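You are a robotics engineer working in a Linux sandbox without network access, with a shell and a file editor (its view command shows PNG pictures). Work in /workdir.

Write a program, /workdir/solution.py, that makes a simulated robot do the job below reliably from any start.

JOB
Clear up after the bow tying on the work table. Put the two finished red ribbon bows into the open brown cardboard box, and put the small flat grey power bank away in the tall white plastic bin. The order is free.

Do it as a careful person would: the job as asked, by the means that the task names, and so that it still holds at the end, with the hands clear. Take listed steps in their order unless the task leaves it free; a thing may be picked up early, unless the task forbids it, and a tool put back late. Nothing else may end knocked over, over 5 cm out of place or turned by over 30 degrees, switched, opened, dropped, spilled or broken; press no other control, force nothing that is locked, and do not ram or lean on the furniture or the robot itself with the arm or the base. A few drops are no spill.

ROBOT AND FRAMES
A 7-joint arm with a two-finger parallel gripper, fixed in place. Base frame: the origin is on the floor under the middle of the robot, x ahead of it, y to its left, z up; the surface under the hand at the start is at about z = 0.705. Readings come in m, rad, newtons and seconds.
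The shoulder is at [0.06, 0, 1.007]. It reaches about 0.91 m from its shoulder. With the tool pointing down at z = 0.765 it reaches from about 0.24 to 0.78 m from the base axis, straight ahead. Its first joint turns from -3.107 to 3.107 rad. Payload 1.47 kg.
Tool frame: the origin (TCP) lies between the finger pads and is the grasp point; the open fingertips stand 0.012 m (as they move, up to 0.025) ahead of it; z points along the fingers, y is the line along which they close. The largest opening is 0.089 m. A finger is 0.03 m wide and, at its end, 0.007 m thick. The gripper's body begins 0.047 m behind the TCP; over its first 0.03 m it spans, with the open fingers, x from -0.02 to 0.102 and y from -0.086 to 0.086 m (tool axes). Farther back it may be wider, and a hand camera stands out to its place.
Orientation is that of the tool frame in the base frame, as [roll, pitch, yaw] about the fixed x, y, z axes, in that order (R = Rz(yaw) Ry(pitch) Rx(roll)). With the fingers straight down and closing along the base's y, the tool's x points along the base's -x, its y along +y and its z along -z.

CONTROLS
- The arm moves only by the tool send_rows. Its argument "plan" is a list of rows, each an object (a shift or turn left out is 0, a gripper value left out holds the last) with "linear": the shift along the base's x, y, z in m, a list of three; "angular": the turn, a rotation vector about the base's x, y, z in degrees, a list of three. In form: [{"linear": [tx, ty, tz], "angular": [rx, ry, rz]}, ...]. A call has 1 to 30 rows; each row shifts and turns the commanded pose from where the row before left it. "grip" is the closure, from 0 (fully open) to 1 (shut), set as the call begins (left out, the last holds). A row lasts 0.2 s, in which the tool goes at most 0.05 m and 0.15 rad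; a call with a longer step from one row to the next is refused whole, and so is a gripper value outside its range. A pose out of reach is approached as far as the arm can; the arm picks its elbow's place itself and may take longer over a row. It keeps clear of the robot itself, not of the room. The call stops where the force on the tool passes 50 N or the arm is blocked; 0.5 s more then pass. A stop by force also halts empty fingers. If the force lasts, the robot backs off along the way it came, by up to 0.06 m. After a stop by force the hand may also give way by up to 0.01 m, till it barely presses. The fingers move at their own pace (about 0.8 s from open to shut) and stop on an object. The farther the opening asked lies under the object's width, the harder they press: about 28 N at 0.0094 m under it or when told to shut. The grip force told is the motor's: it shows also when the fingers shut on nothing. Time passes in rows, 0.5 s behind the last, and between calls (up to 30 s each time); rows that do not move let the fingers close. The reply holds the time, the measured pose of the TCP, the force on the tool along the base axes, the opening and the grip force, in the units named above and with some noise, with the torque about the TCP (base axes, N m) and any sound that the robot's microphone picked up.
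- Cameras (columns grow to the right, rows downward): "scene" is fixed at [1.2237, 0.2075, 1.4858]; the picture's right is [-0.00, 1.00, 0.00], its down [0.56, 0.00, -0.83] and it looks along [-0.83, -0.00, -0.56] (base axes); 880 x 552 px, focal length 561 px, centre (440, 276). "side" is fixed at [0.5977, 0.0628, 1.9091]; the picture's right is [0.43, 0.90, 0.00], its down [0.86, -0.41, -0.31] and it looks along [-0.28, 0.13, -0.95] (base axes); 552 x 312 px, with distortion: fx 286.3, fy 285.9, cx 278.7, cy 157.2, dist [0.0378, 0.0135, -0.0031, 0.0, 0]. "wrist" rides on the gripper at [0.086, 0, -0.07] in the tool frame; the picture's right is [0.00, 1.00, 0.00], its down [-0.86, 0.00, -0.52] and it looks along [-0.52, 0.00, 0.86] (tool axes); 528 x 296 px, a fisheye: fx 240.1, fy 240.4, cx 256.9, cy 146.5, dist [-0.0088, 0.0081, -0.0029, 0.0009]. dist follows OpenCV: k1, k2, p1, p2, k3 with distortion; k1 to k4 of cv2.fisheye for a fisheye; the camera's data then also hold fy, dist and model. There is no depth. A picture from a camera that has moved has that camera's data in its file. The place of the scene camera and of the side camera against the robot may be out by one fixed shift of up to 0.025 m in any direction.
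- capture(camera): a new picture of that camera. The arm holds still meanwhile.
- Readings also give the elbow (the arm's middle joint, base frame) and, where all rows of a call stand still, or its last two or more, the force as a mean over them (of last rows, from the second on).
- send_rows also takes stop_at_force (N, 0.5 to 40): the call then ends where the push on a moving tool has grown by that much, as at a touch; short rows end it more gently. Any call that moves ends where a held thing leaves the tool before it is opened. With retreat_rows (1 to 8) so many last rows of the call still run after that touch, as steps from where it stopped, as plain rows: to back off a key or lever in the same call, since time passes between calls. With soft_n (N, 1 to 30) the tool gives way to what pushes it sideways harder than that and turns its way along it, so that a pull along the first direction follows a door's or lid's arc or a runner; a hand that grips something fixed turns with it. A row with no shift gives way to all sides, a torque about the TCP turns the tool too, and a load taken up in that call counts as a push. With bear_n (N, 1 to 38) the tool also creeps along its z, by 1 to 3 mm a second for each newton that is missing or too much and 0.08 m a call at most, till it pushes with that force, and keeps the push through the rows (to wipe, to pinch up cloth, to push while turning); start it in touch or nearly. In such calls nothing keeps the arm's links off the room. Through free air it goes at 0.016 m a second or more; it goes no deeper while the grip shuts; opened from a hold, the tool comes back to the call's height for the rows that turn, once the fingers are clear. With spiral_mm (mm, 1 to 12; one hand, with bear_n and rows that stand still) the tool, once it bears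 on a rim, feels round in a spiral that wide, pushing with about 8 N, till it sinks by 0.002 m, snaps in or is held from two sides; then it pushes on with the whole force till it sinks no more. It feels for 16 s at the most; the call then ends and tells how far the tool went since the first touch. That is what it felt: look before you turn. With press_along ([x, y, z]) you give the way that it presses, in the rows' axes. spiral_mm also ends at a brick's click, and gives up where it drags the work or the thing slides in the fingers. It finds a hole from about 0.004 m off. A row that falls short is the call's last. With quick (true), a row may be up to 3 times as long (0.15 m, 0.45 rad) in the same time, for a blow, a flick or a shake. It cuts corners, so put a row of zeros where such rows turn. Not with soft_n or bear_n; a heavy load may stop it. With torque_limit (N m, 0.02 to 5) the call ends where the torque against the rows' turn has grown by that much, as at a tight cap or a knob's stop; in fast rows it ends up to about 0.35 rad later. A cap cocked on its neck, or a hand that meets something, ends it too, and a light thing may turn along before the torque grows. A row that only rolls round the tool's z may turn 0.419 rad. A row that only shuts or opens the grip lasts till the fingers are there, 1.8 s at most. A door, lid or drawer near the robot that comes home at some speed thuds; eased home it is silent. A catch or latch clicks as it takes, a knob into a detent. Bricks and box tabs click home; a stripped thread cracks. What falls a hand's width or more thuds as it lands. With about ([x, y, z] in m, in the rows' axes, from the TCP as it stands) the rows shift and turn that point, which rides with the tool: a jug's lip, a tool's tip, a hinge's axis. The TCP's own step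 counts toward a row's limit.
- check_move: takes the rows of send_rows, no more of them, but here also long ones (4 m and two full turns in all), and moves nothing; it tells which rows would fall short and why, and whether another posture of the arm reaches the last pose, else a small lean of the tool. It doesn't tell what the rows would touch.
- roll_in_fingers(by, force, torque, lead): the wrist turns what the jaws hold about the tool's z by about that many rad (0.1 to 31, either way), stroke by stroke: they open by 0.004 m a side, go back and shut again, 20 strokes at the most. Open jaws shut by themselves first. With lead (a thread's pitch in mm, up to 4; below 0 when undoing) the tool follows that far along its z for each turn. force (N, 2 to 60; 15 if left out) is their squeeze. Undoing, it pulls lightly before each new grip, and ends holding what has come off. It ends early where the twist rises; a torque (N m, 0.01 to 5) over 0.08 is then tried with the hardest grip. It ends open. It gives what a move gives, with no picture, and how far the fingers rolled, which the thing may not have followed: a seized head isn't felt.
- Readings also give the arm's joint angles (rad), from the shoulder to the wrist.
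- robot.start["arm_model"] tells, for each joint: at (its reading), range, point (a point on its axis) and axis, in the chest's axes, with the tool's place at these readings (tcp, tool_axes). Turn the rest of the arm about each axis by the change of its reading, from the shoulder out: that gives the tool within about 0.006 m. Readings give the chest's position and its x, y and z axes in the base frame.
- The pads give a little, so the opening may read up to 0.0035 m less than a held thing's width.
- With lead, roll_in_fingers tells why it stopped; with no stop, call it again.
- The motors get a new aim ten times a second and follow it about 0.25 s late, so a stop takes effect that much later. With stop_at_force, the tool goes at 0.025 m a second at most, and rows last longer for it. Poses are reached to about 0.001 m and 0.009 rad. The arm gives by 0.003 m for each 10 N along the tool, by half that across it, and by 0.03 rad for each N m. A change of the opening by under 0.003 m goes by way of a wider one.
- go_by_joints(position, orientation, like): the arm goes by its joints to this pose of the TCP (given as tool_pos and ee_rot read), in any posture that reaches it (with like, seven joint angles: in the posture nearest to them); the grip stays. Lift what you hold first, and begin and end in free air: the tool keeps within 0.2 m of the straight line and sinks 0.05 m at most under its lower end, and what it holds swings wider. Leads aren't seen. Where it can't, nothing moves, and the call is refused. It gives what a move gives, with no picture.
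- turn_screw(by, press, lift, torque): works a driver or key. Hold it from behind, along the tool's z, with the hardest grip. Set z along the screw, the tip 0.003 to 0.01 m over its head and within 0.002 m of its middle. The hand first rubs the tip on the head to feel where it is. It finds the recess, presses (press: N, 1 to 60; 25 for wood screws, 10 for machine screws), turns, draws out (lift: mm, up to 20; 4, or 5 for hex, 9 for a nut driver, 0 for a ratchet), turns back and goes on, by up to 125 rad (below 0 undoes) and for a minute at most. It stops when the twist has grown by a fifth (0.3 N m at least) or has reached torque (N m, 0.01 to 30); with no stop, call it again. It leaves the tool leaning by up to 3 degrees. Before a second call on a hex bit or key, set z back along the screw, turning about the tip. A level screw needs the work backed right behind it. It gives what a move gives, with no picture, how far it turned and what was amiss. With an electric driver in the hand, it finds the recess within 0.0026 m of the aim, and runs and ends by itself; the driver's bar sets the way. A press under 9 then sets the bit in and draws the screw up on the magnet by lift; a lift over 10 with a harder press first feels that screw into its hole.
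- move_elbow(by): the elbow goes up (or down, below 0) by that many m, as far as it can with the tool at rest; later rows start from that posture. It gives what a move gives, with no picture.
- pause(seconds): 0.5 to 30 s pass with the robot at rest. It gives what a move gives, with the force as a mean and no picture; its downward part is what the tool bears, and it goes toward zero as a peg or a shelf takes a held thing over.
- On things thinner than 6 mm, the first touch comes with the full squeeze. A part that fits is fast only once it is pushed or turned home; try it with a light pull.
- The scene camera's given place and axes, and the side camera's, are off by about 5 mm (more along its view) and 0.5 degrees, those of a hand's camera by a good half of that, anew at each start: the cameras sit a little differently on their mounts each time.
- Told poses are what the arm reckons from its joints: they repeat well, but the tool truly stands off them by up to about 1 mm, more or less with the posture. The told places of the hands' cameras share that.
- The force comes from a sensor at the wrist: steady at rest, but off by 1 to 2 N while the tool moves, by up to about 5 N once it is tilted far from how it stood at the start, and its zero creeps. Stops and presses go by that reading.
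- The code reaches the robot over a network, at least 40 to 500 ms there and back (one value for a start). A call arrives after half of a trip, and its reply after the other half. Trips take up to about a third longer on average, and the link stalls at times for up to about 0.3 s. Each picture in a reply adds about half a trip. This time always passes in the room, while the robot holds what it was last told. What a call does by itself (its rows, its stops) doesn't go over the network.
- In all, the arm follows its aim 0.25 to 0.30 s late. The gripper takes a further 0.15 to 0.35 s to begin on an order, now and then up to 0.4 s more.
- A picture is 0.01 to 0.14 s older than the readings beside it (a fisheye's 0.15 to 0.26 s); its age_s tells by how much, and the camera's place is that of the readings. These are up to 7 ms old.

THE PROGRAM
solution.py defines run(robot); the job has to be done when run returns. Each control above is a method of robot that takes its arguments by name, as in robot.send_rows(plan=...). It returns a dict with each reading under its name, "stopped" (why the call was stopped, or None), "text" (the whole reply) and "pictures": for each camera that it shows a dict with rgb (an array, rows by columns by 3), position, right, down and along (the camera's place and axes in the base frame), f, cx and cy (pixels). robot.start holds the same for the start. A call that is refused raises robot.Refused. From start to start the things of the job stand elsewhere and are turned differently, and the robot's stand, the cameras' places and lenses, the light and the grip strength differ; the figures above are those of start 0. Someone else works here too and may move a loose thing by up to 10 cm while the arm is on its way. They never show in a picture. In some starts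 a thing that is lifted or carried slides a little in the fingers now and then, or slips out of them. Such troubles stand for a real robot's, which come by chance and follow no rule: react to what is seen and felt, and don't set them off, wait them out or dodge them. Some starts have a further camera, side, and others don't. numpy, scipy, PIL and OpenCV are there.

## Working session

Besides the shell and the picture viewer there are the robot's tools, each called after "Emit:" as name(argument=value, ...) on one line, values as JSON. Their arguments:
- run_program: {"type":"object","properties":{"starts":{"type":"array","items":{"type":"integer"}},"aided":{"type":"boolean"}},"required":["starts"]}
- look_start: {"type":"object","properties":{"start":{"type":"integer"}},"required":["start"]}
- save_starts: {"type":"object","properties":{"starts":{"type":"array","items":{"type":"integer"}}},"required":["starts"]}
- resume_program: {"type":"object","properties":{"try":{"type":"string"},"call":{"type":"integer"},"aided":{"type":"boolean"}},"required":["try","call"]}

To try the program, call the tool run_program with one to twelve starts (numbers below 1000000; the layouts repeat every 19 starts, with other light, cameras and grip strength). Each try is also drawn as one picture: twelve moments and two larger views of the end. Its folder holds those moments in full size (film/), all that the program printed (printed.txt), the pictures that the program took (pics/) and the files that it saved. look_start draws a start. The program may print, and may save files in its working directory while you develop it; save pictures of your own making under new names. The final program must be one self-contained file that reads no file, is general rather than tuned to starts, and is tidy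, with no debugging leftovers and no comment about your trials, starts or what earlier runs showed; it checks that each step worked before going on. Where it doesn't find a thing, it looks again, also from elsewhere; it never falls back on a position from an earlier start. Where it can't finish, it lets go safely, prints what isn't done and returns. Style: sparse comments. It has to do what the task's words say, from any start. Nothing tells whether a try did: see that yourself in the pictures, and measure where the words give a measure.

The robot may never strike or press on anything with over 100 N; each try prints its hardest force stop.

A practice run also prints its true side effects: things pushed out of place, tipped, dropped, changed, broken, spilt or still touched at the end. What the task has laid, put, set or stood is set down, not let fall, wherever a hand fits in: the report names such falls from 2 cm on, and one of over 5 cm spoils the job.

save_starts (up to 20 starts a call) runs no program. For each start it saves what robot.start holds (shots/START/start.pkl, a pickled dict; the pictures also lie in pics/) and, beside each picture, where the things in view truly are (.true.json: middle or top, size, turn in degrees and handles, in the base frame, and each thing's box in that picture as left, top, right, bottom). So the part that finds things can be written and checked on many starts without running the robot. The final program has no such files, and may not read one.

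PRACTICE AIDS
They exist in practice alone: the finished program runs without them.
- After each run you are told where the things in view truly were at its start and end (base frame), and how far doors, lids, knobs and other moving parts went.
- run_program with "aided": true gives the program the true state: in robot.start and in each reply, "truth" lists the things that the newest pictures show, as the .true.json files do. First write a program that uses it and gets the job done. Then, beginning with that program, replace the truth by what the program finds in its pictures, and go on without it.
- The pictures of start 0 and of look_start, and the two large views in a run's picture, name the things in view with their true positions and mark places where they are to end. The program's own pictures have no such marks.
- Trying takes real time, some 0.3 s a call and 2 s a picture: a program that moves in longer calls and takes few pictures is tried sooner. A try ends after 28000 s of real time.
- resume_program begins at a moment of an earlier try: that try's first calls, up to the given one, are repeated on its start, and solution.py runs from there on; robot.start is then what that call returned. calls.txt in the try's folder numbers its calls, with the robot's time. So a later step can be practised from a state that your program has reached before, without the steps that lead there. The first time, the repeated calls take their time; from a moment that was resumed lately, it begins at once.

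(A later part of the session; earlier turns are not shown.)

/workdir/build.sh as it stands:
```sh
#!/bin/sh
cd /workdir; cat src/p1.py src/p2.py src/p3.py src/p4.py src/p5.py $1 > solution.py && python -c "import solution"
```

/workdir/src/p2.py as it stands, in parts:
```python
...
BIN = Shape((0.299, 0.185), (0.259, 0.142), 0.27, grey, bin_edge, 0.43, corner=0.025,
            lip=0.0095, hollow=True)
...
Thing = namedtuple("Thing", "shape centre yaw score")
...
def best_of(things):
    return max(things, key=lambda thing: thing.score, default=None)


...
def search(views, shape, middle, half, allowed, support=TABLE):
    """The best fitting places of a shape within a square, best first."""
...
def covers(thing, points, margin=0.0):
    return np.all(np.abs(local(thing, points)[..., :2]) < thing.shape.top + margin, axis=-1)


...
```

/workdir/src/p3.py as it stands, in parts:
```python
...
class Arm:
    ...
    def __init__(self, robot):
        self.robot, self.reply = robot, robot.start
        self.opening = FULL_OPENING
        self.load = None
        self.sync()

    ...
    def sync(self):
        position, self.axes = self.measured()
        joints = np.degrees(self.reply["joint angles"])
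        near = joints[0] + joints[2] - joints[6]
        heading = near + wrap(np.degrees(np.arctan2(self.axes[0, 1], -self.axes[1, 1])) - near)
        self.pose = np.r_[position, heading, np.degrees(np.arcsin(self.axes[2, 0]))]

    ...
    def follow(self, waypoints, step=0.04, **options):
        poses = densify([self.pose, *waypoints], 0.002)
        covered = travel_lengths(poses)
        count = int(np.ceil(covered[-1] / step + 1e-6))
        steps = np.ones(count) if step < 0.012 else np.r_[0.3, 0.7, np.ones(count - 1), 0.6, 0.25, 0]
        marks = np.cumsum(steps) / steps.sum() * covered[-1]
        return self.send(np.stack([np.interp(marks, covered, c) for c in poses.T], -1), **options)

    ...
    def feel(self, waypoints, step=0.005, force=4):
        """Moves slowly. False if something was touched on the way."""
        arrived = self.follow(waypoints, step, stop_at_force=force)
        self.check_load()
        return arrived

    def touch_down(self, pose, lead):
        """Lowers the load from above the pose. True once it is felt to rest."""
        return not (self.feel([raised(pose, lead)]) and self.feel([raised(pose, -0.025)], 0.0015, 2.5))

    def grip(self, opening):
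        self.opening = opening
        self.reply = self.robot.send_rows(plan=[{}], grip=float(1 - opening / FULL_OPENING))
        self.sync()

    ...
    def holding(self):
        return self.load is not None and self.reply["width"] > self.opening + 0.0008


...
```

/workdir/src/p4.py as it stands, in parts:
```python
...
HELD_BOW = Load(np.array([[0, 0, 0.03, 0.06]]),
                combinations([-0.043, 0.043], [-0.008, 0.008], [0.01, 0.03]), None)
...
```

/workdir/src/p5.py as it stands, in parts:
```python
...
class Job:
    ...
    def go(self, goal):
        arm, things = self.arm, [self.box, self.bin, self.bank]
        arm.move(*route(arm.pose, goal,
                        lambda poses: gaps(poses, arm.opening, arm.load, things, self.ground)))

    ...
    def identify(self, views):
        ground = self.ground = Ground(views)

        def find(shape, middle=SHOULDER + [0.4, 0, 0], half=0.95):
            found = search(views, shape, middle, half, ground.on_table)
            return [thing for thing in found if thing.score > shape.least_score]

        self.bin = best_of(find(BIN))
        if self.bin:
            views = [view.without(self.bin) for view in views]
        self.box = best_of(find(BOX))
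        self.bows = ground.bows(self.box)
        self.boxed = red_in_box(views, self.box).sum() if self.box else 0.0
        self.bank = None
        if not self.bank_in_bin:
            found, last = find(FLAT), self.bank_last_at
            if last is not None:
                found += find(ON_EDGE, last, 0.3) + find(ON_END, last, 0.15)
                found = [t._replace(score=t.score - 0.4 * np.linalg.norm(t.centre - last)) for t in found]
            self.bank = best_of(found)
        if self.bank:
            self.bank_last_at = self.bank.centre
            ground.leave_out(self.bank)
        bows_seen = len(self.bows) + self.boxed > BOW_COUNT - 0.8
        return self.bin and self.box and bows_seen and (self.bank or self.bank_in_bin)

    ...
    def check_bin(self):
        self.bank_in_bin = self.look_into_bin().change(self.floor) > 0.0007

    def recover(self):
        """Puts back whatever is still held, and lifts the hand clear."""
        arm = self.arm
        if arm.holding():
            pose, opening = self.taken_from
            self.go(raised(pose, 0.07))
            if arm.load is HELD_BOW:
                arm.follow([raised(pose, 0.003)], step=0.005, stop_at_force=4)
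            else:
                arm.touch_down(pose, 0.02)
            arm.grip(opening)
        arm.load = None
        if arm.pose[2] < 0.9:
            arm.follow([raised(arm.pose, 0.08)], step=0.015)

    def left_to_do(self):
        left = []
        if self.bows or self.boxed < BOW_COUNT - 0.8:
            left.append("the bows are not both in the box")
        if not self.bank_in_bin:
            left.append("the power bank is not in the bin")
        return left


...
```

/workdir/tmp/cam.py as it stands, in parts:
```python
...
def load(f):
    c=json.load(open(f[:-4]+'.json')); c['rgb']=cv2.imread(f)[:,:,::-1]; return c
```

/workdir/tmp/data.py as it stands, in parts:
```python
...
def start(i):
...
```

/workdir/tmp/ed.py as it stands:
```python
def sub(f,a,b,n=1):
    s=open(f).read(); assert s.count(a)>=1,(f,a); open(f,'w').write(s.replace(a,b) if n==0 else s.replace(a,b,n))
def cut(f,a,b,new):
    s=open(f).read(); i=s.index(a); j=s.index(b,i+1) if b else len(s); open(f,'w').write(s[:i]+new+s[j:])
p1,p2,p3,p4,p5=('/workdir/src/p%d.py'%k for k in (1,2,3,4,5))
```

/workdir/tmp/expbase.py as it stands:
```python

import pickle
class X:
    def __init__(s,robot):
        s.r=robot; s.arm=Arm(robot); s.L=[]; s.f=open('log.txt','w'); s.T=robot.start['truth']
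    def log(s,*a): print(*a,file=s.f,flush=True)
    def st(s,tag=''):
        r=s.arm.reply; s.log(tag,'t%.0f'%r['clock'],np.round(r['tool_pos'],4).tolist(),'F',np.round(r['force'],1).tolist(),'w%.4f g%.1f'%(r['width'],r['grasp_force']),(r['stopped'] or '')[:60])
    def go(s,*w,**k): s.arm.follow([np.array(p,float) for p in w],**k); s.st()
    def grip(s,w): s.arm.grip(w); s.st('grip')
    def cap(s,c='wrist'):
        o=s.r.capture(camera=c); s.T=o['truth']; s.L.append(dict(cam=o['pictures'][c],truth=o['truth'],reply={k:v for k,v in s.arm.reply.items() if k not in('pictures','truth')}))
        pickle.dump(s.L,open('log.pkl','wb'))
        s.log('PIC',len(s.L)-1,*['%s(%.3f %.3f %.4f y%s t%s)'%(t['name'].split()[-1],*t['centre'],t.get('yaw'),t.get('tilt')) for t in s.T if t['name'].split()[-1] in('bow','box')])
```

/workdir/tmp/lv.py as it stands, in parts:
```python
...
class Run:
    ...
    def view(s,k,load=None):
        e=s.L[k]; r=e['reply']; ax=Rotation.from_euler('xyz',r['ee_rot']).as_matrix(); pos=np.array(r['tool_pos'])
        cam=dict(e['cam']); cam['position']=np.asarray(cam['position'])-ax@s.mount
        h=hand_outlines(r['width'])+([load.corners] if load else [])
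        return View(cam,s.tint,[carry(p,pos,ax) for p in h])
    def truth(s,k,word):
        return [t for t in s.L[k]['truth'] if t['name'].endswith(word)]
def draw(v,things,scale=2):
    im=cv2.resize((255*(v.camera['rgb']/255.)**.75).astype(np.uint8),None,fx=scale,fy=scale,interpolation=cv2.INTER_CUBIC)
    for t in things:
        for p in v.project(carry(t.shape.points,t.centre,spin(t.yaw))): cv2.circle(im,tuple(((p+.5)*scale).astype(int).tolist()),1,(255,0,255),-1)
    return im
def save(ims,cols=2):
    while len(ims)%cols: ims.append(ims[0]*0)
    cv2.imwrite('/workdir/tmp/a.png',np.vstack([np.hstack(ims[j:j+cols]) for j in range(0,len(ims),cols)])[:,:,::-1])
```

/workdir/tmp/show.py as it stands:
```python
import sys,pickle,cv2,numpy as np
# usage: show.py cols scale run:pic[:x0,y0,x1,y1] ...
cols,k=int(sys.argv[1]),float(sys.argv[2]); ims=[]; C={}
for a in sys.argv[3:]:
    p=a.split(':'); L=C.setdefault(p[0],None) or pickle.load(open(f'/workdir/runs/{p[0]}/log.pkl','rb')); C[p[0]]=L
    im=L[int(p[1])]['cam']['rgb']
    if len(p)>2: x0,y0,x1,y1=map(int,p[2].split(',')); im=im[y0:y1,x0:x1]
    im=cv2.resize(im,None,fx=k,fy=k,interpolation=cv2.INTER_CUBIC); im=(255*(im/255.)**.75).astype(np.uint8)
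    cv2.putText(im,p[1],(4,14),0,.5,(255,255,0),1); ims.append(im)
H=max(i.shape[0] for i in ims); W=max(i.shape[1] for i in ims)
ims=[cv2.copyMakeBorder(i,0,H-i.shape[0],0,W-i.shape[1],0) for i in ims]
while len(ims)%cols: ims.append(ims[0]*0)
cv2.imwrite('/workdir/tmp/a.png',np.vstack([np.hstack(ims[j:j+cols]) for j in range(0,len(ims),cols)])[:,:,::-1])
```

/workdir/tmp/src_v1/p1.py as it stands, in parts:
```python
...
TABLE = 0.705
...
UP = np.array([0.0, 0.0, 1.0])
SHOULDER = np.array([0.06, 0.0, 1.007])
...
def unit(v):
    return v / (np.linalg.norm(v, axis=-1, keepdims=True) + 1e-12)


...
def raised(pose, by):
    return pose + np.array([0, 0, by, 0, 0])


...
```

```bash
cd /workdir/tmp && cat > t10.py <<'E'
from lv import *
import re
def fk(model,q):
    J=model['joints'] if 'joints' in model else model
    return J
st=pickle.load(open('/workdir/shots/38/start.pkl','rb')); m=st['arm_model']; print(m if len(str(m))<1500 else str(m)[:1500])
for n in ('017_start38',):
    R=Run(n)
    for k,e in enumerate(R.L[:27]):
        r=e['reply']; el=np.array(r['elbow']); p=np.array(r['tool_pos']); ax=Rotation.from_euler('xyz',r['ee_rot']).as_matrix(); w=p-.247*ax[:,2]
        n_=unit(np.cross(w-SHOULDER,UP)); print(k,el.round(2),'side %.2f'%((el-SHOULDER)@n_),end=' | ')
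E
python t10.py
```

```text
{'at': [-2.01481, -0.66829, 0.84212, 1.30935, 0.6182, 2.21587, 2.25147], 'range': [[-3.05433, 3.05433], [-2.02458, 2.05949], [-3.05433, 3.05433], [-0.05236, 3.15905], [-3.05433, 3.05433], [-1.65806, 3.10669], [-3.05433, 3.05433]], 'point': [[0.06, 0.0, 0.0], [0.06, 0.0, 0.0], [0.138, 0.1639, 0.23], [0.1616, 0.1223, 0.2516], [0.3447, -0.0326, 0.5081], [0.3447, -0.0326, 0.5081], [0.3926, -0.0916, 0.4111]], 'axis': [[0.0, 0.0, 1.0], [0.903, -0.4296, 0.0], [0.2662, 0.5595, 0.7849], [0.8529, 0.2427, -0.4623], [0.5027, -0.621, 0.6014], [0.7768, 0.6298, 0.001], [0.0009, 0.0005, -1.0]], 'slides': [False, False, False, False, False, False, False], 'tcp': [0.3928, -0.0915, 0.2613], 'tool_axes': [[-1.0, -0.0006, -0.0009], [-0.0006, 1.0, 0.0005], [0.0009, 0.0005, -1.0]]}
0 [-0.07  0.12  1.25] side -0.13 | 1 [-0.06  0.07  1.27] side -0.14 | 2 [ 0.31 -0.03  1.17] side 0.08 | 3 [ 0.33 -0.03  1.13] side 0.09 | 4 [ 0.11 -0.02  1.3 ] side 0.00 | 5 [ 0.15 -0.09  1.28] side 0.06 | 6 [ 0.17 -0.11  1.26] side 0.07 | 7 [0.33 0.03 1.13] side 0.06 | 8 [0.34 0.03 1.1 ] side 0.07 | 9 [0.05 0.07 1.3 ] side -0.07 | 10 [0.1  0.01 1.3 ] side -0.01 | 11 [ 0.16 -0.07  1.28] side 0.06 | 12 [-0.05  0.16  1.23] side -0.17 | 13 [-0.03  0.03  1.29] side -0.10 | 14 [0.08 0.04 1.3 ] side -0.01 | 15 [0.13 0.03 1.29] side -0.00 | 16 [0.21 0.03 1.26] side 0.01 | 17 [0.11 0.02 1.3 ] side -0.00 | 18 [0.15 0.02 1.29] side 0.01 | 19 [-0.08  0.09  1.25] side -0.11 | 20 [-0.05  0.05  1.28] side -0.12 | 21 [0.08 0.04 1.3 ] side -0.01 | 22 [0.11 0.02 1.3 ] side -0.00 | 23 [0.16 0.   1.29] side 0.03 | 24 [0.07 0.04 1.3 ] side -0.02 | 25 [0.14 0.04 1.29] side 0.04 | 26 [0.06 0.05 1.3 ] side -0.03 | 
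```

```bash
cd /workdir/tmp && python - <<'E'
from ed import *
sub(p5,"            self.bank = best_of(found)\n","            self.bank = best_of(thing for thing in found if thing.score > 0.63)\n")
sub(p3,"        self.load = None\n        self.sync()","        self.load = self.lost = None\n        self.sync()")
sub(p3,"            self.load = None\n            raise Retry","            self.load, self.lost = None, self.load\n            raise Retry")
cut(p5,"    def recover(self):","    def left_to_do",'''    def recover(self):
        """Puts back whatever is still held, and lifts the hand clear."""
        arm = self.arm
        lost, arm.lost = arm.lost, None
        if arm.holding():
            pose, opening = self.taken_from
            self.go(raised(pose, 0.07))
            if arm.load is HELD_BOW:
                arm.feel([raised(pose, 0.012)])
            else:
                arm.touch_down(pose, 0.02)
            arm.grip(opening)
        arm.load = None
        if arm.pose[2] < 0.9:
            arm.follow([raised(arm.pose, 0.08)], step=0.015)
        if lost and lost is not HELD_BOW:
            self.bank_last_at = np.r_[arm.pose[:2], TABLE]
            if covers(self.bin, self.bank_last_at, 0.1):
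                self.check_bin()

''')
E
cd .. && ./build.sh tmp/debug.py
```

```text
(no output)
```

Emit:
run_program(starts=[39,40,41,42,43,44,45,46,47,48,49,50], aided=true)

```text
start 39: the program ran to its end; ended at 216 s after 92 calls; force stops 0; side effects: none; picture: runs/018_start39/film.png
truly, at the start (base frame, m): ribbon bow middle [0.636, 0.137, 0.713], turned 96.0 degrees; small packing box middle [0.386, 0.009, 0.745], turned -13.0 degrees; ribbon bow middle [0.649, 0.23, 0.713], turned -94.0 degrees; grey power bank middle [0.35, 0.27, 0.715], turned 90.0 degrees; white plastic bin middle [0.33, 0.698, 0.84], turned -81.0 degrees
truly, at the end (base frame, m): ribbon bow middle [0.369, -0.039, 0.714], turned 78.0 degrees; small packing box middle [0.386, 0.009, 0.745], turned -13.0 degrees; ribbon bow middle [0.405, 0.051, 0.714], turned -101.0 degrees; grey power bank middle [0.336, 0.658, 0.765], turned -160.0 degrees; white plastic bin middle [0.33, 0.698, 0.84], turned -81.0 degrees
truly, parts that move: kitchen scale tare button slides from 0 (shut) to 2 (open) mm: -0 at the start, -0 to -0 on the way, -0 at the end; tally counter count key slides from 0 (shut) to 5 (open) mm: -0 at the start, -0 to -0 on the way, -0 at the end; tally counter clear key slides from 0 (shut) to 5 (open) mm: -0 at the start, -0 to -0 on the way, -0 at the end
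Done.

start 40: the program ran to its end; ended at 636 s after 249 calls; force stops 0; side effects: none; picture: runs/018_start40/film.png
truly, at the start (base frame, m): ribbon bow middle [0.636, 0.137, 0.713], turned 96.0 degrees; small packing box middle [0.363, -0.078, 0.745], turned -158.0 degrees; ribbon bow middle [0.649, 0.23, 0.713], turned -94.0 degrees; grey power bank middle [0.35, 0.27, 0.715], turned 90.0 degrees; white plastic bin middle [0.356, 0.617, 0.84], turned -60.0 degrees
truly, at the end (base frame, m): ribbon bow middle [0.336, -0.035, 0.713], turned 112.0 degrees; small packing box middle [0.363, -0.078, 0.745], turned -158.0 degrees; ribbon bow middle [0.392, -0.124, 0.714], turned -67.0 degrees; grey power bank middle [0.346, 0.268, 0.761], turned -150.0 degrees; white plastic bin middle [0.356, 0.617, 0.84], turned -60.0 degrees
truly, parts that move: kitchen scale tare button slides from 0 (shut) to 2 (open) mm: -0 at the start, -0 to -0 on the way, -0 at the end; tally counter count key slides from 0 (shut) to 5 (open) mm: -0 at the start, -0 to -0 on the way, -0 at the end; tally counter clear key slides from 0 (shut) to 5 (open) mm: -0 at the start, -0 to -0 on the way, -0 at the end
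Looking again: the bin kept moving
Looking again: the bin kept moving
Looking again: the hand doesn't fit into the bin
Looking again: the bin kept moving
Looking again: the hand doesn't fit into the bin
Looking again: the bin kept moving
Not done: the power bank is not in the bin

start 41: the program ran to its end; ended at 258 s after 90 calls; force stops 0; side effects: none; picture: runs/018_start41/film.png
truly, at the start (base frame, m): ribbon bow middle [0.586, 0.137, 0.713], turned 96.0 degrees; small packing box middle [0.381, -0.11, 0.745], turned 39.0 degrees; ribbon bow middle [0.599, 0.23, 0.713], turned -94.0 degrees; grey power bank middle [0.3, 0.27, 0.715], turned 90.0 degrees; white plastic bin middle [0.29, 0.663, 0.84], turned 94.0 degrees
truly, at the end (base frame, m): small packing box middle [0.381, -0.11, 0.745], turned 39.0 degrees; ribbon bow middle [0.339, -0.073, 0.714], turned 133.0 degrees; grey power bank middle [0.384, 0.397, 0.761], turned -151.0 degrees; white plastic bin middle [0.29, 0.663, 0.84], turned 94.0 degrees; black charger middle [0.305, 0.619, 0.732], turned 98.0 degrees; charger lead middle [0.268, 0.654, 0.712]; charger lead's plug middle [0.314, 0.738, 0.715], turned 94.0 degrees
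truly, parts that move: kitchen scale tare button slides from 0 (shut) to 2 (open) mm: -0 at the start, -0 to -0 on the way, -0 at the end; tally counter count key slides from 0 (shut) to 5 (open) mm: -0 at the start, -0 to -0 on the way, -0 at the end
Looking again: it slipped out of the fingers
Not done: the power bank is not in the bin

start 42: the program ran to its end; ended at 761 s after 371 calls; force stops 0; side effects: none; picture: runs/018_start42/film.png
truly, at the start (base frame, m): ribbon bow middle [0.586, 0.187, 0.713], turned 96.0 degrees; small packing box middle [0.394, -0.021, 0.745], turned 150.0 degrees; ribbon bow middle [0.599, 0.28, 0.713], turned -94.0 degrees; grey power bank middle [0.3, 0.32, 0.715], turned 90.0 degrees; white plastic bin middle [0.298, 0.637, 0.84], turned -97.0 degrees
truly, at the end (base frame, m): ribbon bow middle [0.359, -0.061, 0.713], turned 61.0 degrees; small packing box middle [0.394, -0.021, 0.745], turned 150.0 degrees; ribbon bow middle [0.591, 0.282, 0.713], turned -88.0 degrees; grey power bank middle [0.289, 0.584, 0.765], turned 31.0 degrees; white plastic bin middle [0.298, 0.637, 0.84], turned -97.0 degrees
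truly, parts that move: kitchen scale tare button slides from 0 (shut) to 2 (open) mm: -0 at the start, -0 to -0 on the way, -0 at the end; tally counter count key slides from 0 (shut) to 5 (open) mm: -0 at the start, -0 to -0 on the way, -0 at the end; tally counter clear key slides from 0 (shut) to 5 (open) mm: -0 at the start, -0 to -0 on the way, -0 at the end
Looking again: the bow could not be laid in the box
Looking again: the bow could not be laid in the box
Looking again: the bow could not be laid in the box
Looking again: the bow could not be laid in the box
Looking again: the bow could not be laid in the box
Looking again: the bin kept moving
Looking again: the bin kept moving
Not done: the bows are not both in the box

start 43: the program ran to its end; ended at 209 s after 92 calls; force stops 0; side effects: none; picture: runs/018_start43/film.png
truly, at the start (base frame, m): ribbon bow middle [0.636, 0.187, 0.713], turned 96.0 degrees; small packing box middle [0.325, -0.005, 0.745], turned -168.0 degrees; ribbon bow middle [0.649, 0.28, 0.713], turned -94.0 degrees; grey power bank middle [0.35, 0.32, 0.715], turned 90.0 degrees; white plastic bin middle [0.37, 0.57, 0.84], turned 90.0 degrees
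truly, at the end (base frame, m): ribbon bow middle [0.33, -0.062, 0.714], turned 102.0 degrees; small packing box middle [0.325, -0.005, 0.745], turned -168.0 degrees; ribbon bow middle [0.328, 0.045, 0.713], turned -79.0 degrees; grey power bank middle [0.371, 0.605, 0.765], turned -164.0 degrees; white plastic bin middle [0.37, 0.57, 0.84], turned 90.0 degrees
truly, parts that move: kitchen scale tare button slides from 0 (shut) to 2 (open) mm: -0 at the start, -0 to -0 on the way, -0 at the end; tally counter count key slides from 0 (shut) to 5 (open) mm: -0 at the start, -0 to -0 on the way, -0 at the end; tally counter clear key slides from 0 (shut) to 5 (open) mm: -0 at the start, -0 to -0 on the way, -0 at the end
Done.

start 44: the program ran to its end; ended at 598 s after 226 calls; force stops 0; side effects: power bank on the floor; picture: runs/018_start44/film.png
truly, at the start (base frame, m): ribbon bow middle [0.636, 0.137, 0.713], turned 96.0 degrees; small packing box middle [0.432, 0.057, 0.745], turned 179.0 degrees; ribbon bow middle [0.649, 0.23, 0.713], turned -94.0 degrees; grey power bank middle [0.35, 0.27, 0.715], turned 90.0 degrees; white plastic bin middle [0.353, 0.496, 0.84], turned 3.0 degrees
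truly, at the end (base frame, m): ribbon bow middle [0.427, -0.013, 0.713], turned 94.0 degrees; small packing box middle [0.432, 0.038, 0.745], turned -177.0 degrees; ribbon bow middle [0.439, 0.092, 0.714], turned -86.0 degrees; grey power bank middle [0.135, 0.257, 0.01], turned -28.0 degrees; white plastic bin middle [0.353, 0.496, 0.84], turned 3.0 degrees; black charger middle [0.308, 0.482, 0.732], turned 7.0 degrees; charger lead middle [0.344, 0.518, 0.712]; charger lead's plug middle [0.427, 0.471, 0.715], turned 4.0 degrees
truly, parts that move: kitchen scale tare button slides from 0 (shut) to 2 (open) mm: -0 at the start, -0 to -0 on the way, -0 at the end; tally counter count key slides from 0 (shut) to 5 (open) mm: -0 at the start, -0 to -0 on the way, -0 at the end
Looking again: it slipped out of the fingers
Looking again: the bin kept moving
Looking again: the bin kept moving
Looking again: it slipped out of the fingers
Looking again: it slipped out of the fingers
Not done: the power bank is not in the bin

start 45: the program ran to its end; ended at 199 s after 92 calls; force stops 0; side effects: none; picture: runs/018_start45/film.png
truly, at the start (base frame, m): ribbon bow middle [0.586, 0.137, 0.713], turned 96.0 degrees; small packing box middle [0.388, -0.093, 0.745], turned 135.0 degrees; ribbon bow middle [0.599, 0.23, 0.713], turned -94.0 degrees; grey power bank middle [0.3, 0.27, 0.715], turned 90.0 degrees; white plastic bin middle [0.32, 0.52, 0.84], turned 90.0 degrees
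truly, at the end (base frame, m): ribbon bow middle [0.349, -0.122, 0.713], turned 48.0 degrees; small packing box middle [0.388, -0.093, 0.745], turned 135.0 degrees; ribbon bow middle [0.427, -0.062, 0.714], turned -134.0 degrees; grey power bank middle [0.319, 0.555, 0.765], turned -161.0 degrees; white plastic bin middle [0.32, 0.52, 0.84], turned 90.0 degrees
truly, parts that move: kitchen scale tare button slides from 0 (shut) to 2 (open) mm: -0 at the start, -0 to -0 on the way, -0 at the end; tally counter count key slides from 0 (shut) to 5 (open) mm: -0 at the start, -0 to -0 on the way, -0 at the end; tally counter clear key slides from 0 (shut) to 5 (open) mm: -0 at the start, -0 to -0 on the way, -0 at the end
Done.

start 46: the program ran to its end; ended at 216 s after 99 calls; force stops 0; side effects: none; picture: runs/018_start46/film.png
truly, at the start (base frame, m): ribbon bow middle [0.636, 0.137, 0.713], turned 96.0 degrees; small packing box middle [0.347, -0.018, 0.745], turned 49.0 degrees; ribbon bow middle [0.649, 0.23, 0.713], turned -94.0 degrees; grey power bank middle [0.35, 0.27, 0.715], turned 90.0 degrees; white plastic bin middle [0.323, 0.548, 0.84], turned 92.0 degrees
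truly, at the end (base frame, m): small packing box middle [0.347, -0.018, 0.745], turned 49.0 degrees; ribbon bow middle [0.3, 0.014, 0.714], turned 142.0 degrees; grey power bank middle [0.319, 0.583, 0.765], turned -148.0 degrees; white plastic bin middle [0.323, 0.548, 0.84], turned 92.0 degrees
truly, parts that move: kitchen scale tare button slides from 0 (shut) to 2 (open) mm: -0 at the start, -0 to -0 on the way, -0 at the end; tally counter count key slides from 0 (shut) to 5 (open) mm: -0 at the start, -0 to -0 on the way, -0 at the end; tally counter clear key slides from 0 (shut) to 5 (open) mm: -0 at the start, -0 to -0 on the way, -0 at the end
Done.

start 47: the program ran to its end; ended at 221 s after 96 calls; force stops 0; side effects: none; picture: runs/018_start47/film.png
truly, at the start (base frame, m): ribbon bow middle [0.636, 0.087, 0.713], turned 96.0 degrees; small packing box middle [0.328, -0.173, 0.745], turned 9.0 degrees; ribbon bow middle [0.649, 0.18, 0.713], turned -94.0 degrees; grey power bank middle [0.35, 0.22, 0.715], turned 90.0 degrees; white plastic bin middle [0.375, 0.484, 0.84], turned -70.0 degrees
truly, at the end (base frame, m): ribbon bow middle [0.329, -0.229, 0.713], turned 101.0 degrees; small packing box middle [0.328, -0.173, 0.745], turned 9.0 degrees; ribbon bow middle [0.329, -0.125, 0.714], turned -80.0 degrees; grey power bank middle [0.387, 0.447, 0.765], turned 41.0 degrees; white plastic bin middle [0.375, 0.484, 0.84], turned -70.0 degrees
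truly, parts that move: kitchen scale tare button slides from 0 (shut) to 2 (open) mm: -0 at the start, -0 to -0 on the way, -0 at the end; tally counter count key slides from 0 (shut) to 5 (open) mm: -0 at the start, -0 to -0 on the way, -0 at the end; tally counter clear key slides from 0 (shut) to 5 (open) mm: -0 at the start, -0 to -0 on the way, -0 at the end
Done.

start 48: the program ran to its end; ended at 298 s after 110 calls; force stops 0; side effects: none; picture: runs/018_start48/film.png
truly, at the start (base frame, m): ribbon bow middle [0.586, 0.087, 0.713], turned 96.0 degrees; small packing box middle [0.404, -0.168, 0.745], turned 155.0 degrees; ribbon bow middle [0.599, 0.18, 0.713], turned -94.0 degrees; grey power bank middle [0.3, 0.22, 0.715], turned 90.0 degrees; white plastic bin middle [0.316, 0.656, 0.84], turned 68.0 degrees
truly, at the end (base frame, m): small packing box middle [0.404, -0.168, 0.745], turned 155.0 degrees; grey power bank middle [0.39, 0.373, 0.761], turned -73.0 degrees; white plastic bin middle [0.316, 0.656, 0.84], turned 68.0 degrees; black charger middle [0.309, 0.61, 0.732], turned 71.0 degrees; charger lead middle [0.292, 0.658, 0.712]; charger lead's plug middle [0.371, 0.712, 0.715], turned 68.0 degrees
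truly, parts that move: kitchen scale tare button slides from 0 (shut) to 2 (open) mm: -0 at the start, -0 to -0 on the way, -0 at the end; tally counter count key slides from 0 (shut) to 5 (open) mm: -0 at the start, -0 to -0 on the way, -0 at the end; tally counter clear key slides from 0 (shut) to 5 (open) mm: -0 at the start, -0 to -0 on the way, -0 at the end
Looking again: the bin kept moving
Not done: the power bank is not in the bin

start 49: the program ran to its end; ended at 225 s after 91 calls; force stops 0; side effects: none; picture: runs/018_start49/film.png
truly, at the start (base frame, m): ribbon bow middle [0.636, 0.187, 0.713], turned 96.0 degrees; small packing box middle [0.335, 0.059, 0.745], turned -24.0 degrees; ribbon bow middle [0.649, 0.28, 0.713], turned -94.0 degrees; grey power bank middle [0.35, 0.32, 0.715], turned 90.0 degrees; white plastic bin middle [0.355, 0.564, 0.84], turned 62.0 degrees
truly, at the end (base frame, m): ribbon bow middle [0.309, 0.017, 0.714], turned 66.0 degrees; small packing box middle [0.335, 0.059, 0.745], turned -24.0 degrees; ribbon bow middle [0.363, 0.099, 0.714], turned -111.0 degrees; grey power bank middle [0.376, 0.6, 0.765], turned -52.0 degrees; white plastic bin middle [0.355, 0.564, 0.84], turned 62.0 degrees
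truly, parts that move: kitchen scale tare button slides from 0 (shut) to 2 (open) mm: -0 at the start, -0 to -0 on the way, -0 at the end; tally counter count key slides from 0 (shut) to 5 (open) mm: -0 at the start, -0 to -0 on the way, -0 at the end; tally counter clear key slides from 0 (shut) to 5 (open) mm: -0 at the start, -0 to -0 on the way, -0 at the end
Done.

start 50: the program ran to its end; ended at 297 s after 98 calls; force stops 0; side effects: none; picture: runs/018_start50/film.png
truly, at the start (base frame, m): small packing box middle [0.365, 0.005, 0.745], turned 142.0 degrees; grey power bank middle [0.35, 0.27, 0.715], turned 90.0 degrees; white plastic bin middle [0.343, 0.73, 0.84], turned 68.0 degrees
truly, at the end (base frame, m): small packing box middle [0.365, 0.005, 0.745], turned 142.0 degrees; grey power bank middle [0.434, 0.418, 0.761], turned -168.0 degrees; white plastic bin middle [0.343, 0.73, 0.84], turned 68.0 degrees; black charger middle [0.337, 0.684, 0.732], turned 72.0 degrees; charger lead middle [0.319, 0.732, 0.712]; charger lead's plug middle [0.398, 0.787, 0.715], turned 68.0 degrees
truly, parts that move: kitchen scale tare button slides from 0 (shut) to 2 (open) mm: -0 at the start, -0 to -0 on the way, -0 at the end; tally counter count key slides from 0 (shut) to 5 (open) mm: -0 at the start, -0 to -0 on the way, -0 at the end; tally counter clear key slides from 0 (shut) to 5 (open) mm: -0 at the start, -0 to -0 on the way, -0 at the end
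Looking again: it slipped out of the fingers
Not done: the power bank is not in the bin
```

```bash
cd /workdir; for s in 40 42 48; do echo "== $s"; grep -E -B1 "^sight BIN" runs/018_start$s/log.txt | grep -v '^--' | sed -e 's/ bow([^)]*)//g' -e 's/ box([^)]*)//g' | cut -c1-120 | head -18; done
```

```text
== 40
 52 PIC 14 bank(0.350 0.270 0.715 y90.0 t0) bin(0.356 0.617 0.840 y-60.0 t0)
sight BIN(0.357 0.616 120 s0.66) shift 0.001482
 75 PIC 19 bank(0.369 0.597 1.078 y119.0 t90) bin(0.356 0.617 0.840 y-60.0 t0)
sight BIN(0.357 0.616 120 s0.69) shift 5.551e-17
 77 PIC 20 bank(0.374 0.587 1.015 y113.0 t89) bin(0.356 0.617 0.840 y-60.0 t0)
sight BIN(0.365 0.600 120 s0.69) shift 0.01881
 80 PIC 21 bank(0.377 0.581 1.079 y119.0 t90) bin(0.356 0.617 0.840 y-60.0 t0)
sight BIN(0.353 0.621 120 s0.69) shift 0.02472
 82 PIC 22 bank(0.365 0.602 1.079 y119.0 t90) bin(0.356 0.617 0.840 y-60.0 t0)
sight BIN(0.357 0.614 120 s0.68) shift 0.00902
 84 PIC 23 bank(0.369 0.595 1.079 y119.0 t90) bin(0.356 0.617 0.840 y-60.0 t0)
sight BIN(0.357 0.615 120 s0.68) shift 0.00115
 86 PIC 24 bank(0.375 0.585 1.016 y119.0 t90) bin(0.356 0.617 0.840 y-60.0 t0)
sight BIN(0.366 0.599 120 s0.69) shift 0.01857
 100 PIC 27 bank(0.348 0.270 0.761 y121.0 t90) bin(0.356 0.617 0.840 y-60.0 t0)
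sight BIN(0.356 0.616 121 s0.67) shift 0.00174
 110 PIC 30 bank(0.372 0.591 1.082 y119.0 t90) bin(0.356 0.617 0.840 y-60.0 t0)
sight BIN(0.357 0.613 120 s0.68) shift 0.003852
== 42
 253 PIC 77 bank(0.300 0.320 0.715 y90.0 t0) bin(0.298 0.637 0.840 y-97.0 t0)
sight BIN(0.296 0.636 83 s0.62) shift 0.001873
 276 PIC 82 bank(0.292 0.607 1.082 y83.0 t90) bin(0.298 0.637 0.840 y-97.0 t0)
sight BIN(0.295 0.632 83 s0.59) shift 0.005235
 278 PIC 83 bank(0.292 0.595 1.020 y78.0 t90) bin(0.298 0.637 0.840 y-97.0 t0)
sight BIN(0.296 0.611 84 s0.56) shift 0.02318
 281 PIC 84 bank(0.293 0.581 1.083 y83.0 t90) bin(0.298 0.637 0.840 y-97.0 t0)
sight BIN(0.290 0.593 83 s0.60) shift 0.02059
 283 PIC 85 bank(0.287 0.569 1.083 y83.0 t90) bin(0.298 0.637 0.840 y-97.0 t0)
sight BIN(0.290 0.591 83 s0.55) shift 0.002498
 285 PIC 86 bank(0.286 0.557 1.020 y78.0 t90) bin(0.298 0.637 0.840 y-97.0 t0)
sight BIN(0.295 0.610 86 s0.51) shift 0.02598
 288 PIC 87 bank(0.294 0.580 1.084 y85.0 t90) bin(0.298 0.637 0.840 y-97.0 t0)
sight BIN(0.290 0.593 83 s0.57) shift 0.02496
 301 PIC 90 bank(0.294 0.318 0.761 y38.0 t90) bin(0.298 0.637 0.840 y-97.0 t0)
sight BIN(0.296 0.636 84 s0.62) shift 0.004744
 311 PIC 93 bank(0.295 0.616 1.080 y82.0 t89) bin(0.298 0.637 0.840 y-97.0 t0)
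sight BIN(0.295 0.634 83 s0.60) shift 0.003784
== 48
 54 PIC 15 bank(0.300 0.220 0.715 y90.0 t0) bin(0.316 0.656 0.840 y68.0 t0)
sight BIN(0.318 0.658 68 s0.67) shift 0.006767
 77 PIC 20 bank(0.310 0.642 1.078 y-112.0 t90) bin(0.316 0.656 0.840 y68.0 t0)
sight BIN(0.316 0.656 67 s0.57) shift 0.00519
 79 PIC 21 bank(0.306 0.630 1.015 y-113.0 t90) bin(0.316 0.656 0.840 y68.0 t0)
sight BIN(0.309 0.645 67 s0.47) shift 0.01365
 82 PIC 22 bank(0.301 0.629 1.079 y-113.0 t90) bin(0.316 0.656 0.840 y68.0 t0)
sight BIN(0.315 0.655 67 s0.57) shift 0.01184
 84 PIC 23 bank(0.306 0.639 1.079 y-113.0 t90) bin(0.316 0.656 0.840 y68.0 t0)
sight BIN(0.315 0.655 67 s0.55) shift 0.0009148
 86 PIC 24 bank(0.303 0.628 1.016 y-115.0 t90) bin(0.316 0.656 0.840 y68.0 t0)
sight BIN(0.309 0.641 67 s0.48) shift 0.01552
 89 PIC 25 bank(0.301 0.624 1.080 y-113.0 t90) bin(0.316 0.656 0.840 y68.0 t0)
sight BIN(0.316 0.656 67 s0.56) shift 0.01698
 110 PIC 32 bank(0.390 0.373 0.761 y-73.0 t90) bin(0.316 0.656 0.840 y68.0 t0)
sight BIN(0.318 0.658 68 s0.66) shift 0.00189
```

```bash
cd /workdir && for s in 41 48 50 44; do echo "== $s"; grep -E -B2 "slipped" runs/018_start$s/log.txt | grep -v '^--' | sed -e 's/ bow([^)]*)//g' -e 's/ box([^)]*)//g' -e 's/q \[[^]]*\]//' | cut -c1-150; grep -E "^identify" runs/018_start$s/log.txt | tail -3 | cut -c1-130; done
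```

```text
== 41
 72 t164 n1 [0.383, 0.396, 0.809] h29 p12 F [-0.1, 0.1, 0.0] w0.0201 g20   
 73 t166 n9 [0.382, 0.396, 0.886] h29 p12 F [-0.3, 0.5, 0.0] w0.0099 g0  stopped in row 9: the held thing left the tool; the commanded pose is now the
RETRY in move_bank it slipped out of the fingers
identify BIN(0.291 0.664 93 s0.60) BOX(0.383 -0.104 129 s0.78) None [] boxed 1.676 mount [0.001, 0.001, -0.001]
identify BIN(0.291 0.664 93 s0.62) BOX(0.383 -0.104 129 s0.78) None [] boxed 1.676 mount [0.001, 0.001, -0.001]
identify BIN(0.291 0.664 93 s0.61) BOX(0.376 -0.110 129 s0.78) None [] boxed 1.742 mount [0.001, 0.001, -0.001]
== 48
identify BIN(0.318 0.659 68 s0.63) BOX(0.405 -0.163 66 s0.67) None [] boxed 1.77 mount [0.005, -0.004, -0.006]
identify BIN(0.318 0.659 68 s0.65) BOX(0.405 -0.163 66 s0.67) None [] boxed 1.77 mount [0.005, -0.004, -0.006]
identify BIN(0.318 0.659 68 s0.63) BOX(0.403 -0.163 65 s0.71) None [] boxed 1.782 mount [0.005, -0.004, -0.006]
== 50
 80 t204 n1 [0.426, 0.418, 0.82] h14 p22 F [0.3, 0.0, -0.3] w0.0200 g27   
 81 t207 n9 [0.425, 0.418, 0.896] h14 p22 F [0.2, 0.3, -0.1] w0.0100 g0  stopped in row 9: the held thing left the tool; the commanded pose is now the
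RETRY in move_bank it slipped out of the fingers
identify BIN(0.347 0.731 66 s0.67) BOX(0.372 0.007 53 s0.72) None [] boxed 1.758 mount [0.001, 0.0, 0.003]
identify BIN(0.347 0.731 67 s0.67) BOX(0.372 0.007 53 s0.72) None [] boxed 1.758 mount [0.001, 0.0, 0.003]
identify BIN(0.345 0.733 68 s0.66) BOX(0.371 0.007 53 s0.74) None [] boxed 1.864 mount [0.001, 0.0, 0.003]
== 44
 86 t212 n1 [0.353, 0.271, 0.809] h105 p12 F [0.2, -0.3, -0.5] w0.0200 g26   
 87 t215 n9 [0.353, 0.272, 0.889] h105 p12 F [-0.2, -0.5, -0.7] w0.0101 g0  stopped in row 9: the held thing left the tool; the commanded pose is now 
RETRY in move_bank it slipped out of the fingers
 187 t458 n1 [0.438, 0.253, 0.808] h-14 p12 F [-0.4, 0.3, -0.7] w0.0200 g28   
 188 t460 n9 [0.438, 0.253, 0.886] h-14 p12 F [-0.4, 0.5, -0.8] w0.0095 g0  stopped in row 9: the held thing left the tool; the commanded pose is now 
RETRY in move_bank it slipped out of the fingers
 205 t506 n9 [0.442, 0.252, 0.888] h165 p12 F [0.1, -0.5, -2.5] w0.0200 g27   
 206 t510 n17 [0.326, 0.391, 1.152] h-180 p12 F [-0.6, 0.1, -0.1] w0.0101 g0  stopped in row 12: the held thing left the tool; the commanded pose is n
RETRY in lower_into_bin it slipped out of the fingers
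RETRY in move_bank it slipped out of the fingers
identify BIN(0.354 0.498 3 s0.65) BOX(0.439 0.041 92 s0.73) None [] boxed 1.754 mount [-0.001, -0.001, -0.002]
identify BIN(0.354 0.499 183 s0.66) BOX(0.439 0.041 92 s0.73) None [] boxed 1.754 mount [-0.001, -0.001, -0.002]
identify BIN(0.354 0.498 3 s0.65) BOX(0.438 0.033 93 s0.74) None [] boxed 1.827 mount [-0.001, -0.001, -0.002]
```

```bash
cd /workdir && sed -n '/^ 6[89] /,/^ 76 /p' runs/018_start41/log.txt | sed -e 's/ bow([^)]*)//g' -e 's/ box([^)]*)//g' | cut -c1-150; sed -n 70,75p runs/018_start41/calls.txt | cut -c1-200; cat > tmp/expD.py <<'E'
def run(robot):
    x=X(robot); a=x.arm; a.opening=.0095
    def cap():
        x.cap(); x.log([ (t['centre'],t['yaw'],t['tilt']) for t in x.T if 'bank' in t['name']])
    x.st(); cap()
    for k in range(6):
        x.go(raised(a.pose,.015),step=.01); cap()
E
cat src/p[123].py tmp/expbase.py tmp/expD.py | sed "s/s.T=robot.start\['truth'\]/s.T=robot.start.get('truth')/" > solution.py
```

```text
 68 PIC 17 bank(0.385 0.398 0.761 y-60.0 t90) bin(0.290 0.663 0.840 y94.0 t0)
sight END(0.386 0.397 209 s0.80) shift 0.008455
 69 t158 n5 [0.384, 0.396, 0.869] h29 p12 F [0.1, -0.1, -0.2] w0.0505 g0 q [14,11,38,127,-21,35,38]  
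 70 t162 n13 [0.383, 0.396, 0.809] h29 p12 F [0.0, 0.0, 0.0] w0.0505 g0 q [19,19,32,128,-32,28,47]  
 71 PIC 18 bank(0.385 0.398 0.761 y-60.0 t90) bin(0.290 0.663 0.840 y94.0 t0)
sight END(0.385 0.398 209 s0.78) shift 0.0004151
surround done
 72 t164 n1 [0.383, 0.396, 0.809] h29 p12 F [-0.1, 0.1, 0.0] w0.0201 g20 q [19,19,32,128,-32,28,47]  
 73 t166 n9 [0.382, 0.396, 0.886] h29 p12 F [-0.3, 0.5, 0.0] w0.0099 g0 q [14,9,39,126,-17,37,36] stopped in row 9: the held thing left the tool; the 
RETRY in move_bank it slipped out of the fingers
 74 t169 n10 [0.383, 0.396, 0.966] h29 p12 F [-0.1, 0.1, -0.3] w0.0099 g0 q [13,0,40,120,-7,49,27]  
recover done
 75 t171 n1 [0.382, 0.396, 0.966] h29 p12 F [0.2, 0.0, -0.1] w0.0883 g0 q [13,0,40,120,-6,48,27]  
 76 t175 n16 [0.438, 0.032, 1.2] h5 p31 F [0.1, 0.3, -0.1] w0.0883 g0 q [-1,-40,3,125,4,64,-3]  
70 161.7 s send_rows
71 161.9 s capture
72 163.7 s send_rows
73 166.2 s send_rows
74 168.9 s send_rows
75 171.1 s send_rows
```

Emit:
resume_program(try="018_start41", call=72, aided=true)

```text
start 41: the program ran to its end; ended at 173 s after 13 calls; force stops 0; side effects: power bank is still touched; picture: runs/019_start41/film.png
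truly, at the start (base frame, m): ribbon bow middle [0.586, 0.137, 0.713], turned 96.0 degrees; small packing box middle [0.381, -0.11, 0.745], turned 39.0 degrees; ribbon bow middle [0.599, 0.23, 0.713], turned -94.0 degrees; grey power bank middle [0.3, 0.27, 0.715], turned 90.0 degrees; white plastic bin middle [0.29, 0.663, 0.84], turned 94.0 degrees
truly, at the end (base frame, m): small packing box middle [0.381, -0.11, 0.745], turned 39.0 degrees; ribbon bow middle [0.339, -0.073, 0.714], turned 133.0 degrees; grey power bank middle [0.379, 0.394, 0.821], turned 85.0 degrees; white plastic bin middle [0.29, 0.663, 0.84], turned 94.0 degrees; kitchen scale tare button middle [0.494, 0.46, 0.724], slid to -0.0 (shut 0.0, open 0.002); kitchen scale middle [0.58, 0.515, 0.714], turned -90.0 degrees; bow tray middle [0.595, 0.23, 0.722], turned 92.0 degrees; charger lead middle [0.268, 0.654, 0.712]; tally counter count key middle [0.542, 0.706, 0.755], slid to -0.0 (shut 0.0, open 0.005); tally counter middle [0.53, 0.72, 0.728], turned 90.0 degrees; tally counter clear key middle [0.542, 0.74, 0.755], slid to -0.0 (shut 0.0, open 0.005); toy car chassis middle [0.755, 0.38, 0.71], turned 90.0 degrees; toy axle middle [0.755, 0.48, 0.71], turned 90.0 degrees; toy car chassis middle [0.755, 0.5, 0.711], turned 90.0 degrees
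truly, parts that move: kitchen scale tare button slides from 0 (shut) to 2 (open) mm: -0 at the start, -0 to -0 on the way, -0 at the end; tally counter count key slides from 0 (shut) to 5 (open) mm: -0 at the start, -0 to -0 on the way, -0 at the end; tally counter clear key slides from 0 (shut) to 5 (open) mm: -0 at the start, -0 to -0 on the way, -0 at the end
```

```bash
cd /workdir && grep -v PIC runs/019_start41/log.txt | cut -c1-150; python tmp/show.py 4 1.4 019_start41:{0,1,2,3,4,5,6}:110,30,400,296
```

```text
 t164 [0.3828, 0.3966, 0.8087] F [-0.1, 0.1, 0.0] w0.0201 g20.1 
[([0.386, 0.398, 0.761], -60.0, 90)]
 t165 [0.3832, 0.3957, 0.8235] F [-0.1, 0.2, -1.5] w0.0201 g20.1 
[([0.386, 0.397, 0.776], -56.0, 90)]
 t167 [0.383, 0.396, 0.8383] F [0.2, 0.0, -1.8] w0.0201 g20.5 
[([0.379, 0.394, 0.761], 73.0, 90)]
 t168 [0.383, 0.3961, 0.8535] F [0.1, 0.0, -2.0] w0.0201 g20.7 
[([0.38, 0.394, 0.776], 88.0, 90)]
 t170 [0.3828, 0.3953, 0.8684] F [0.1, 0.3, -2.1] w0.0201 g20.5 
[([0.38, 0.393, 0.791], 87.0, 90)]
 t171 [0.3831, 0.3963, 0.8835] F [-0.3, 0.1, -2.0] w0.0201 g20.1 
[([0.379, 0.394, 0.806], 83.0, 90)]
 t173 [0.3827, 0.3964, 0.8983] F [0.0, 0.1, -1.7] w0.0201 g19.7 
[([0.379, 0.394, 0.821], 85.0, 90)]
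```

View /workdir/tmp/a.png

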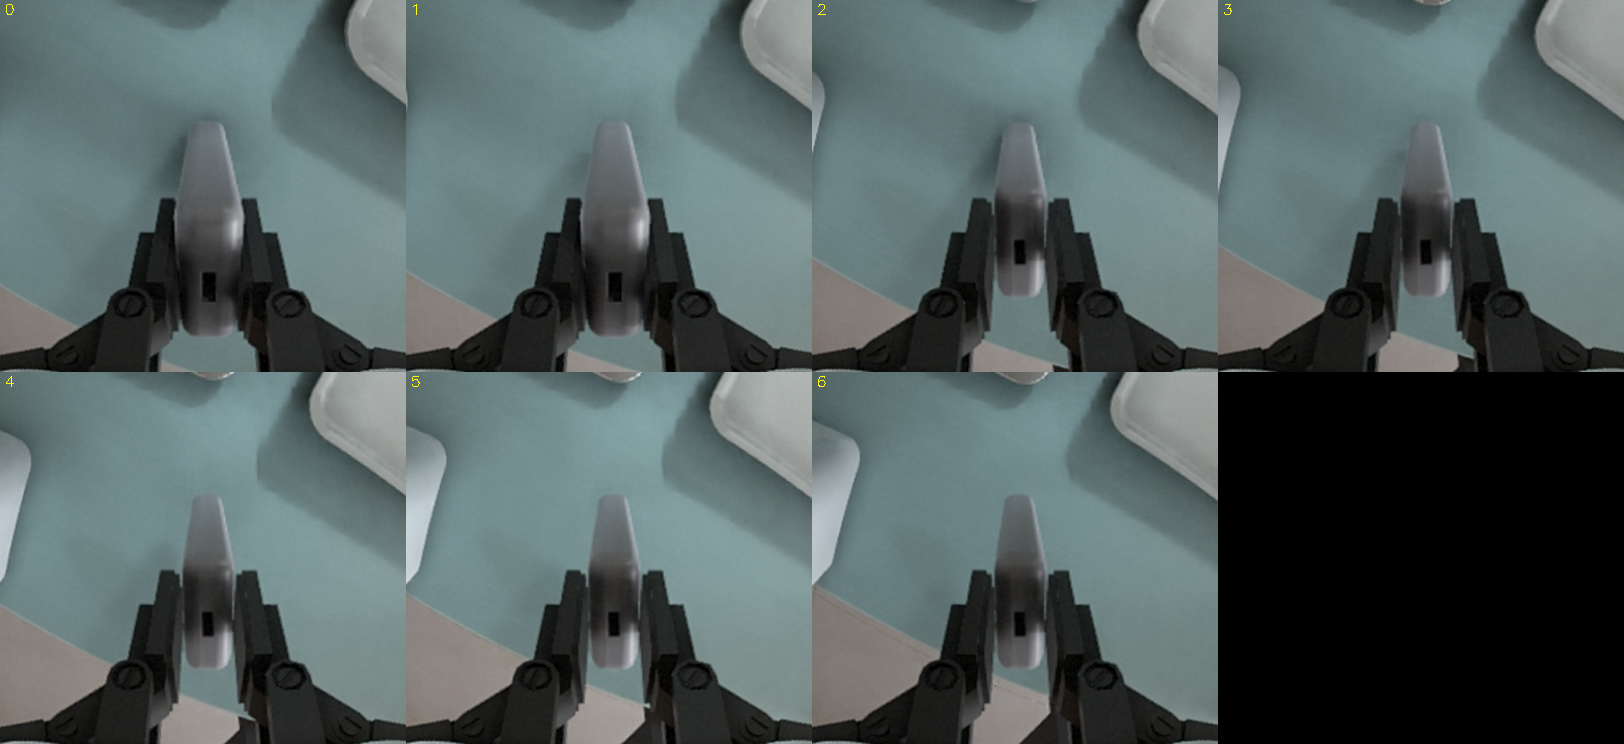

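```bash
cd /workdir/tmp && cat > t11.py <<'E'
from lv import *
import re
for s in range(39,51):
    R=Run(f'018_start{s}'); out=[]
    for k,e in enumerate(R.L):
        r=e['reply']; t=R.truth(k,'bank')
        if t and r['grasp_force']>10 and abs(r['width']-.02)<.003:
            ax=Rotation.from_euler('xyz',r['ee_rot']).as_matrix(); c=(np.array(t[0]['centre'])-r['tool_pos'])@ax
            out.append('%d:%.0f,%.0f'%(k,c[0]*1e3,c[2]*1e3))
    txt=open(f'/workdir/runs/018_start{s}/log.txt').read()
    st=[]
    for m in re.finditer(r'plan_stand_up Grip\((\S+) (\S+) .*?\) \[(.*?)\] (\w+)\((\S+) (\S+).*?stand_bank_up done',txt,re.S):
        seg=m.group(0); z=re.findall(r'n\d+ \[\S+ \S+ (\S+)\].*the force on',seg)
        nx=re.search(r'bank\((\S+) (\S+) (\S+)',txt[m.end():])
        st.append('p%s %s dz%s d(%.0f %.0f) z%s'%(m.group(2),m.group(4),[round(1e3*(float(a)-float(m.group(3).split(',')[2]))) for a in z],1e3*(float(nx.group(1))-float(m.group(5))),1e3*(float(nx.group(2))-float(m.group(6))),nx.group(3)))
    print(s,st,' '.join(out[:14]))
ims=[]
for n,ks in (('018_start42',(82,83,84,85)),('018_start40',(19,20))):
    R=Run(n)
    for k in ks:
        v=R.view(k); t=R.truth(k,'bin')[0]; ims.append(draw(v,[Thing(BIN,np.array(t['centre']),float(t['yaw']),1)],1.5)[:,130:660])
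save(ims,3)
E
python t11.py
```

```text
39 ['p-35 END dz[-3] d(0 1) z0.761'] 19:-6,48 20:-7,47
40 ['p35 END dz[3] d(0 2) z0.761'] 19:-5,48 20:-5,48 21:-6,49 22:-5,48 23:-5,48 24:-5,48 30:-5,46 31:-5,47 32:-5,47 33:-5,46 34:-5,46 45:-7,47 46:-7,47 47:-7,48
41 ['p-35 END dz[-2] d(-4 8) z0.761'] 
42 ['p35 END dz[1] d(-1 0) z0.761'] 82:-6,46 83:-6,46 84:-6,46 85:-5,46 86:-6,47 87:-5,46 93:-7,47 94:-7,47 95:-7,47 96:-7,47 97:-7,48 98:-7,47 104:-8,46 105:-8,46
43 ['p35 END dz[2] d(0 0) z0.761'] 19:-6,46 20:-6,47
44 ['p0 FLAT dz[0] d(1 0) z0.715', 'p35 END dz[0] d(1 0) z0.761', 'p0 EDGE dz[31] d(0 -1) z0.733', 'p35 END dz[52] d(-9 1) z0.761'] 30:-9,53 31:-10,53 32:-9,52 33:-9,52 39:-14,62 40:-14,62 41:-13,62 42:-14,61
45 ['p35 END dz[-1] d(1 0) z0.761'] 19:-8,47 20:-7,47
46 ['p35 END dz[-1] d(-1 0) z0.761'] 19:-6,47 20:-6,47 21:-6,47 22:-6,47 23:-6,47
47 ['p35 END dz[9] d(-1 -1) z0.761'] 20:-5,47 21:-5,47
48 ['p-35 END dz[-1] d(-2 0) z0.761'] 20:-6,48 21:-6,48 22:-6,47 23:-6,47 24:-6,47 25:-6,47
49 ['p25 END dz[3] d(-3 -4) z0.761'] 19:-19,80 20:-19,80
50 ['p-35 END dz[-3] d(-1 0) z0.761'] 
```

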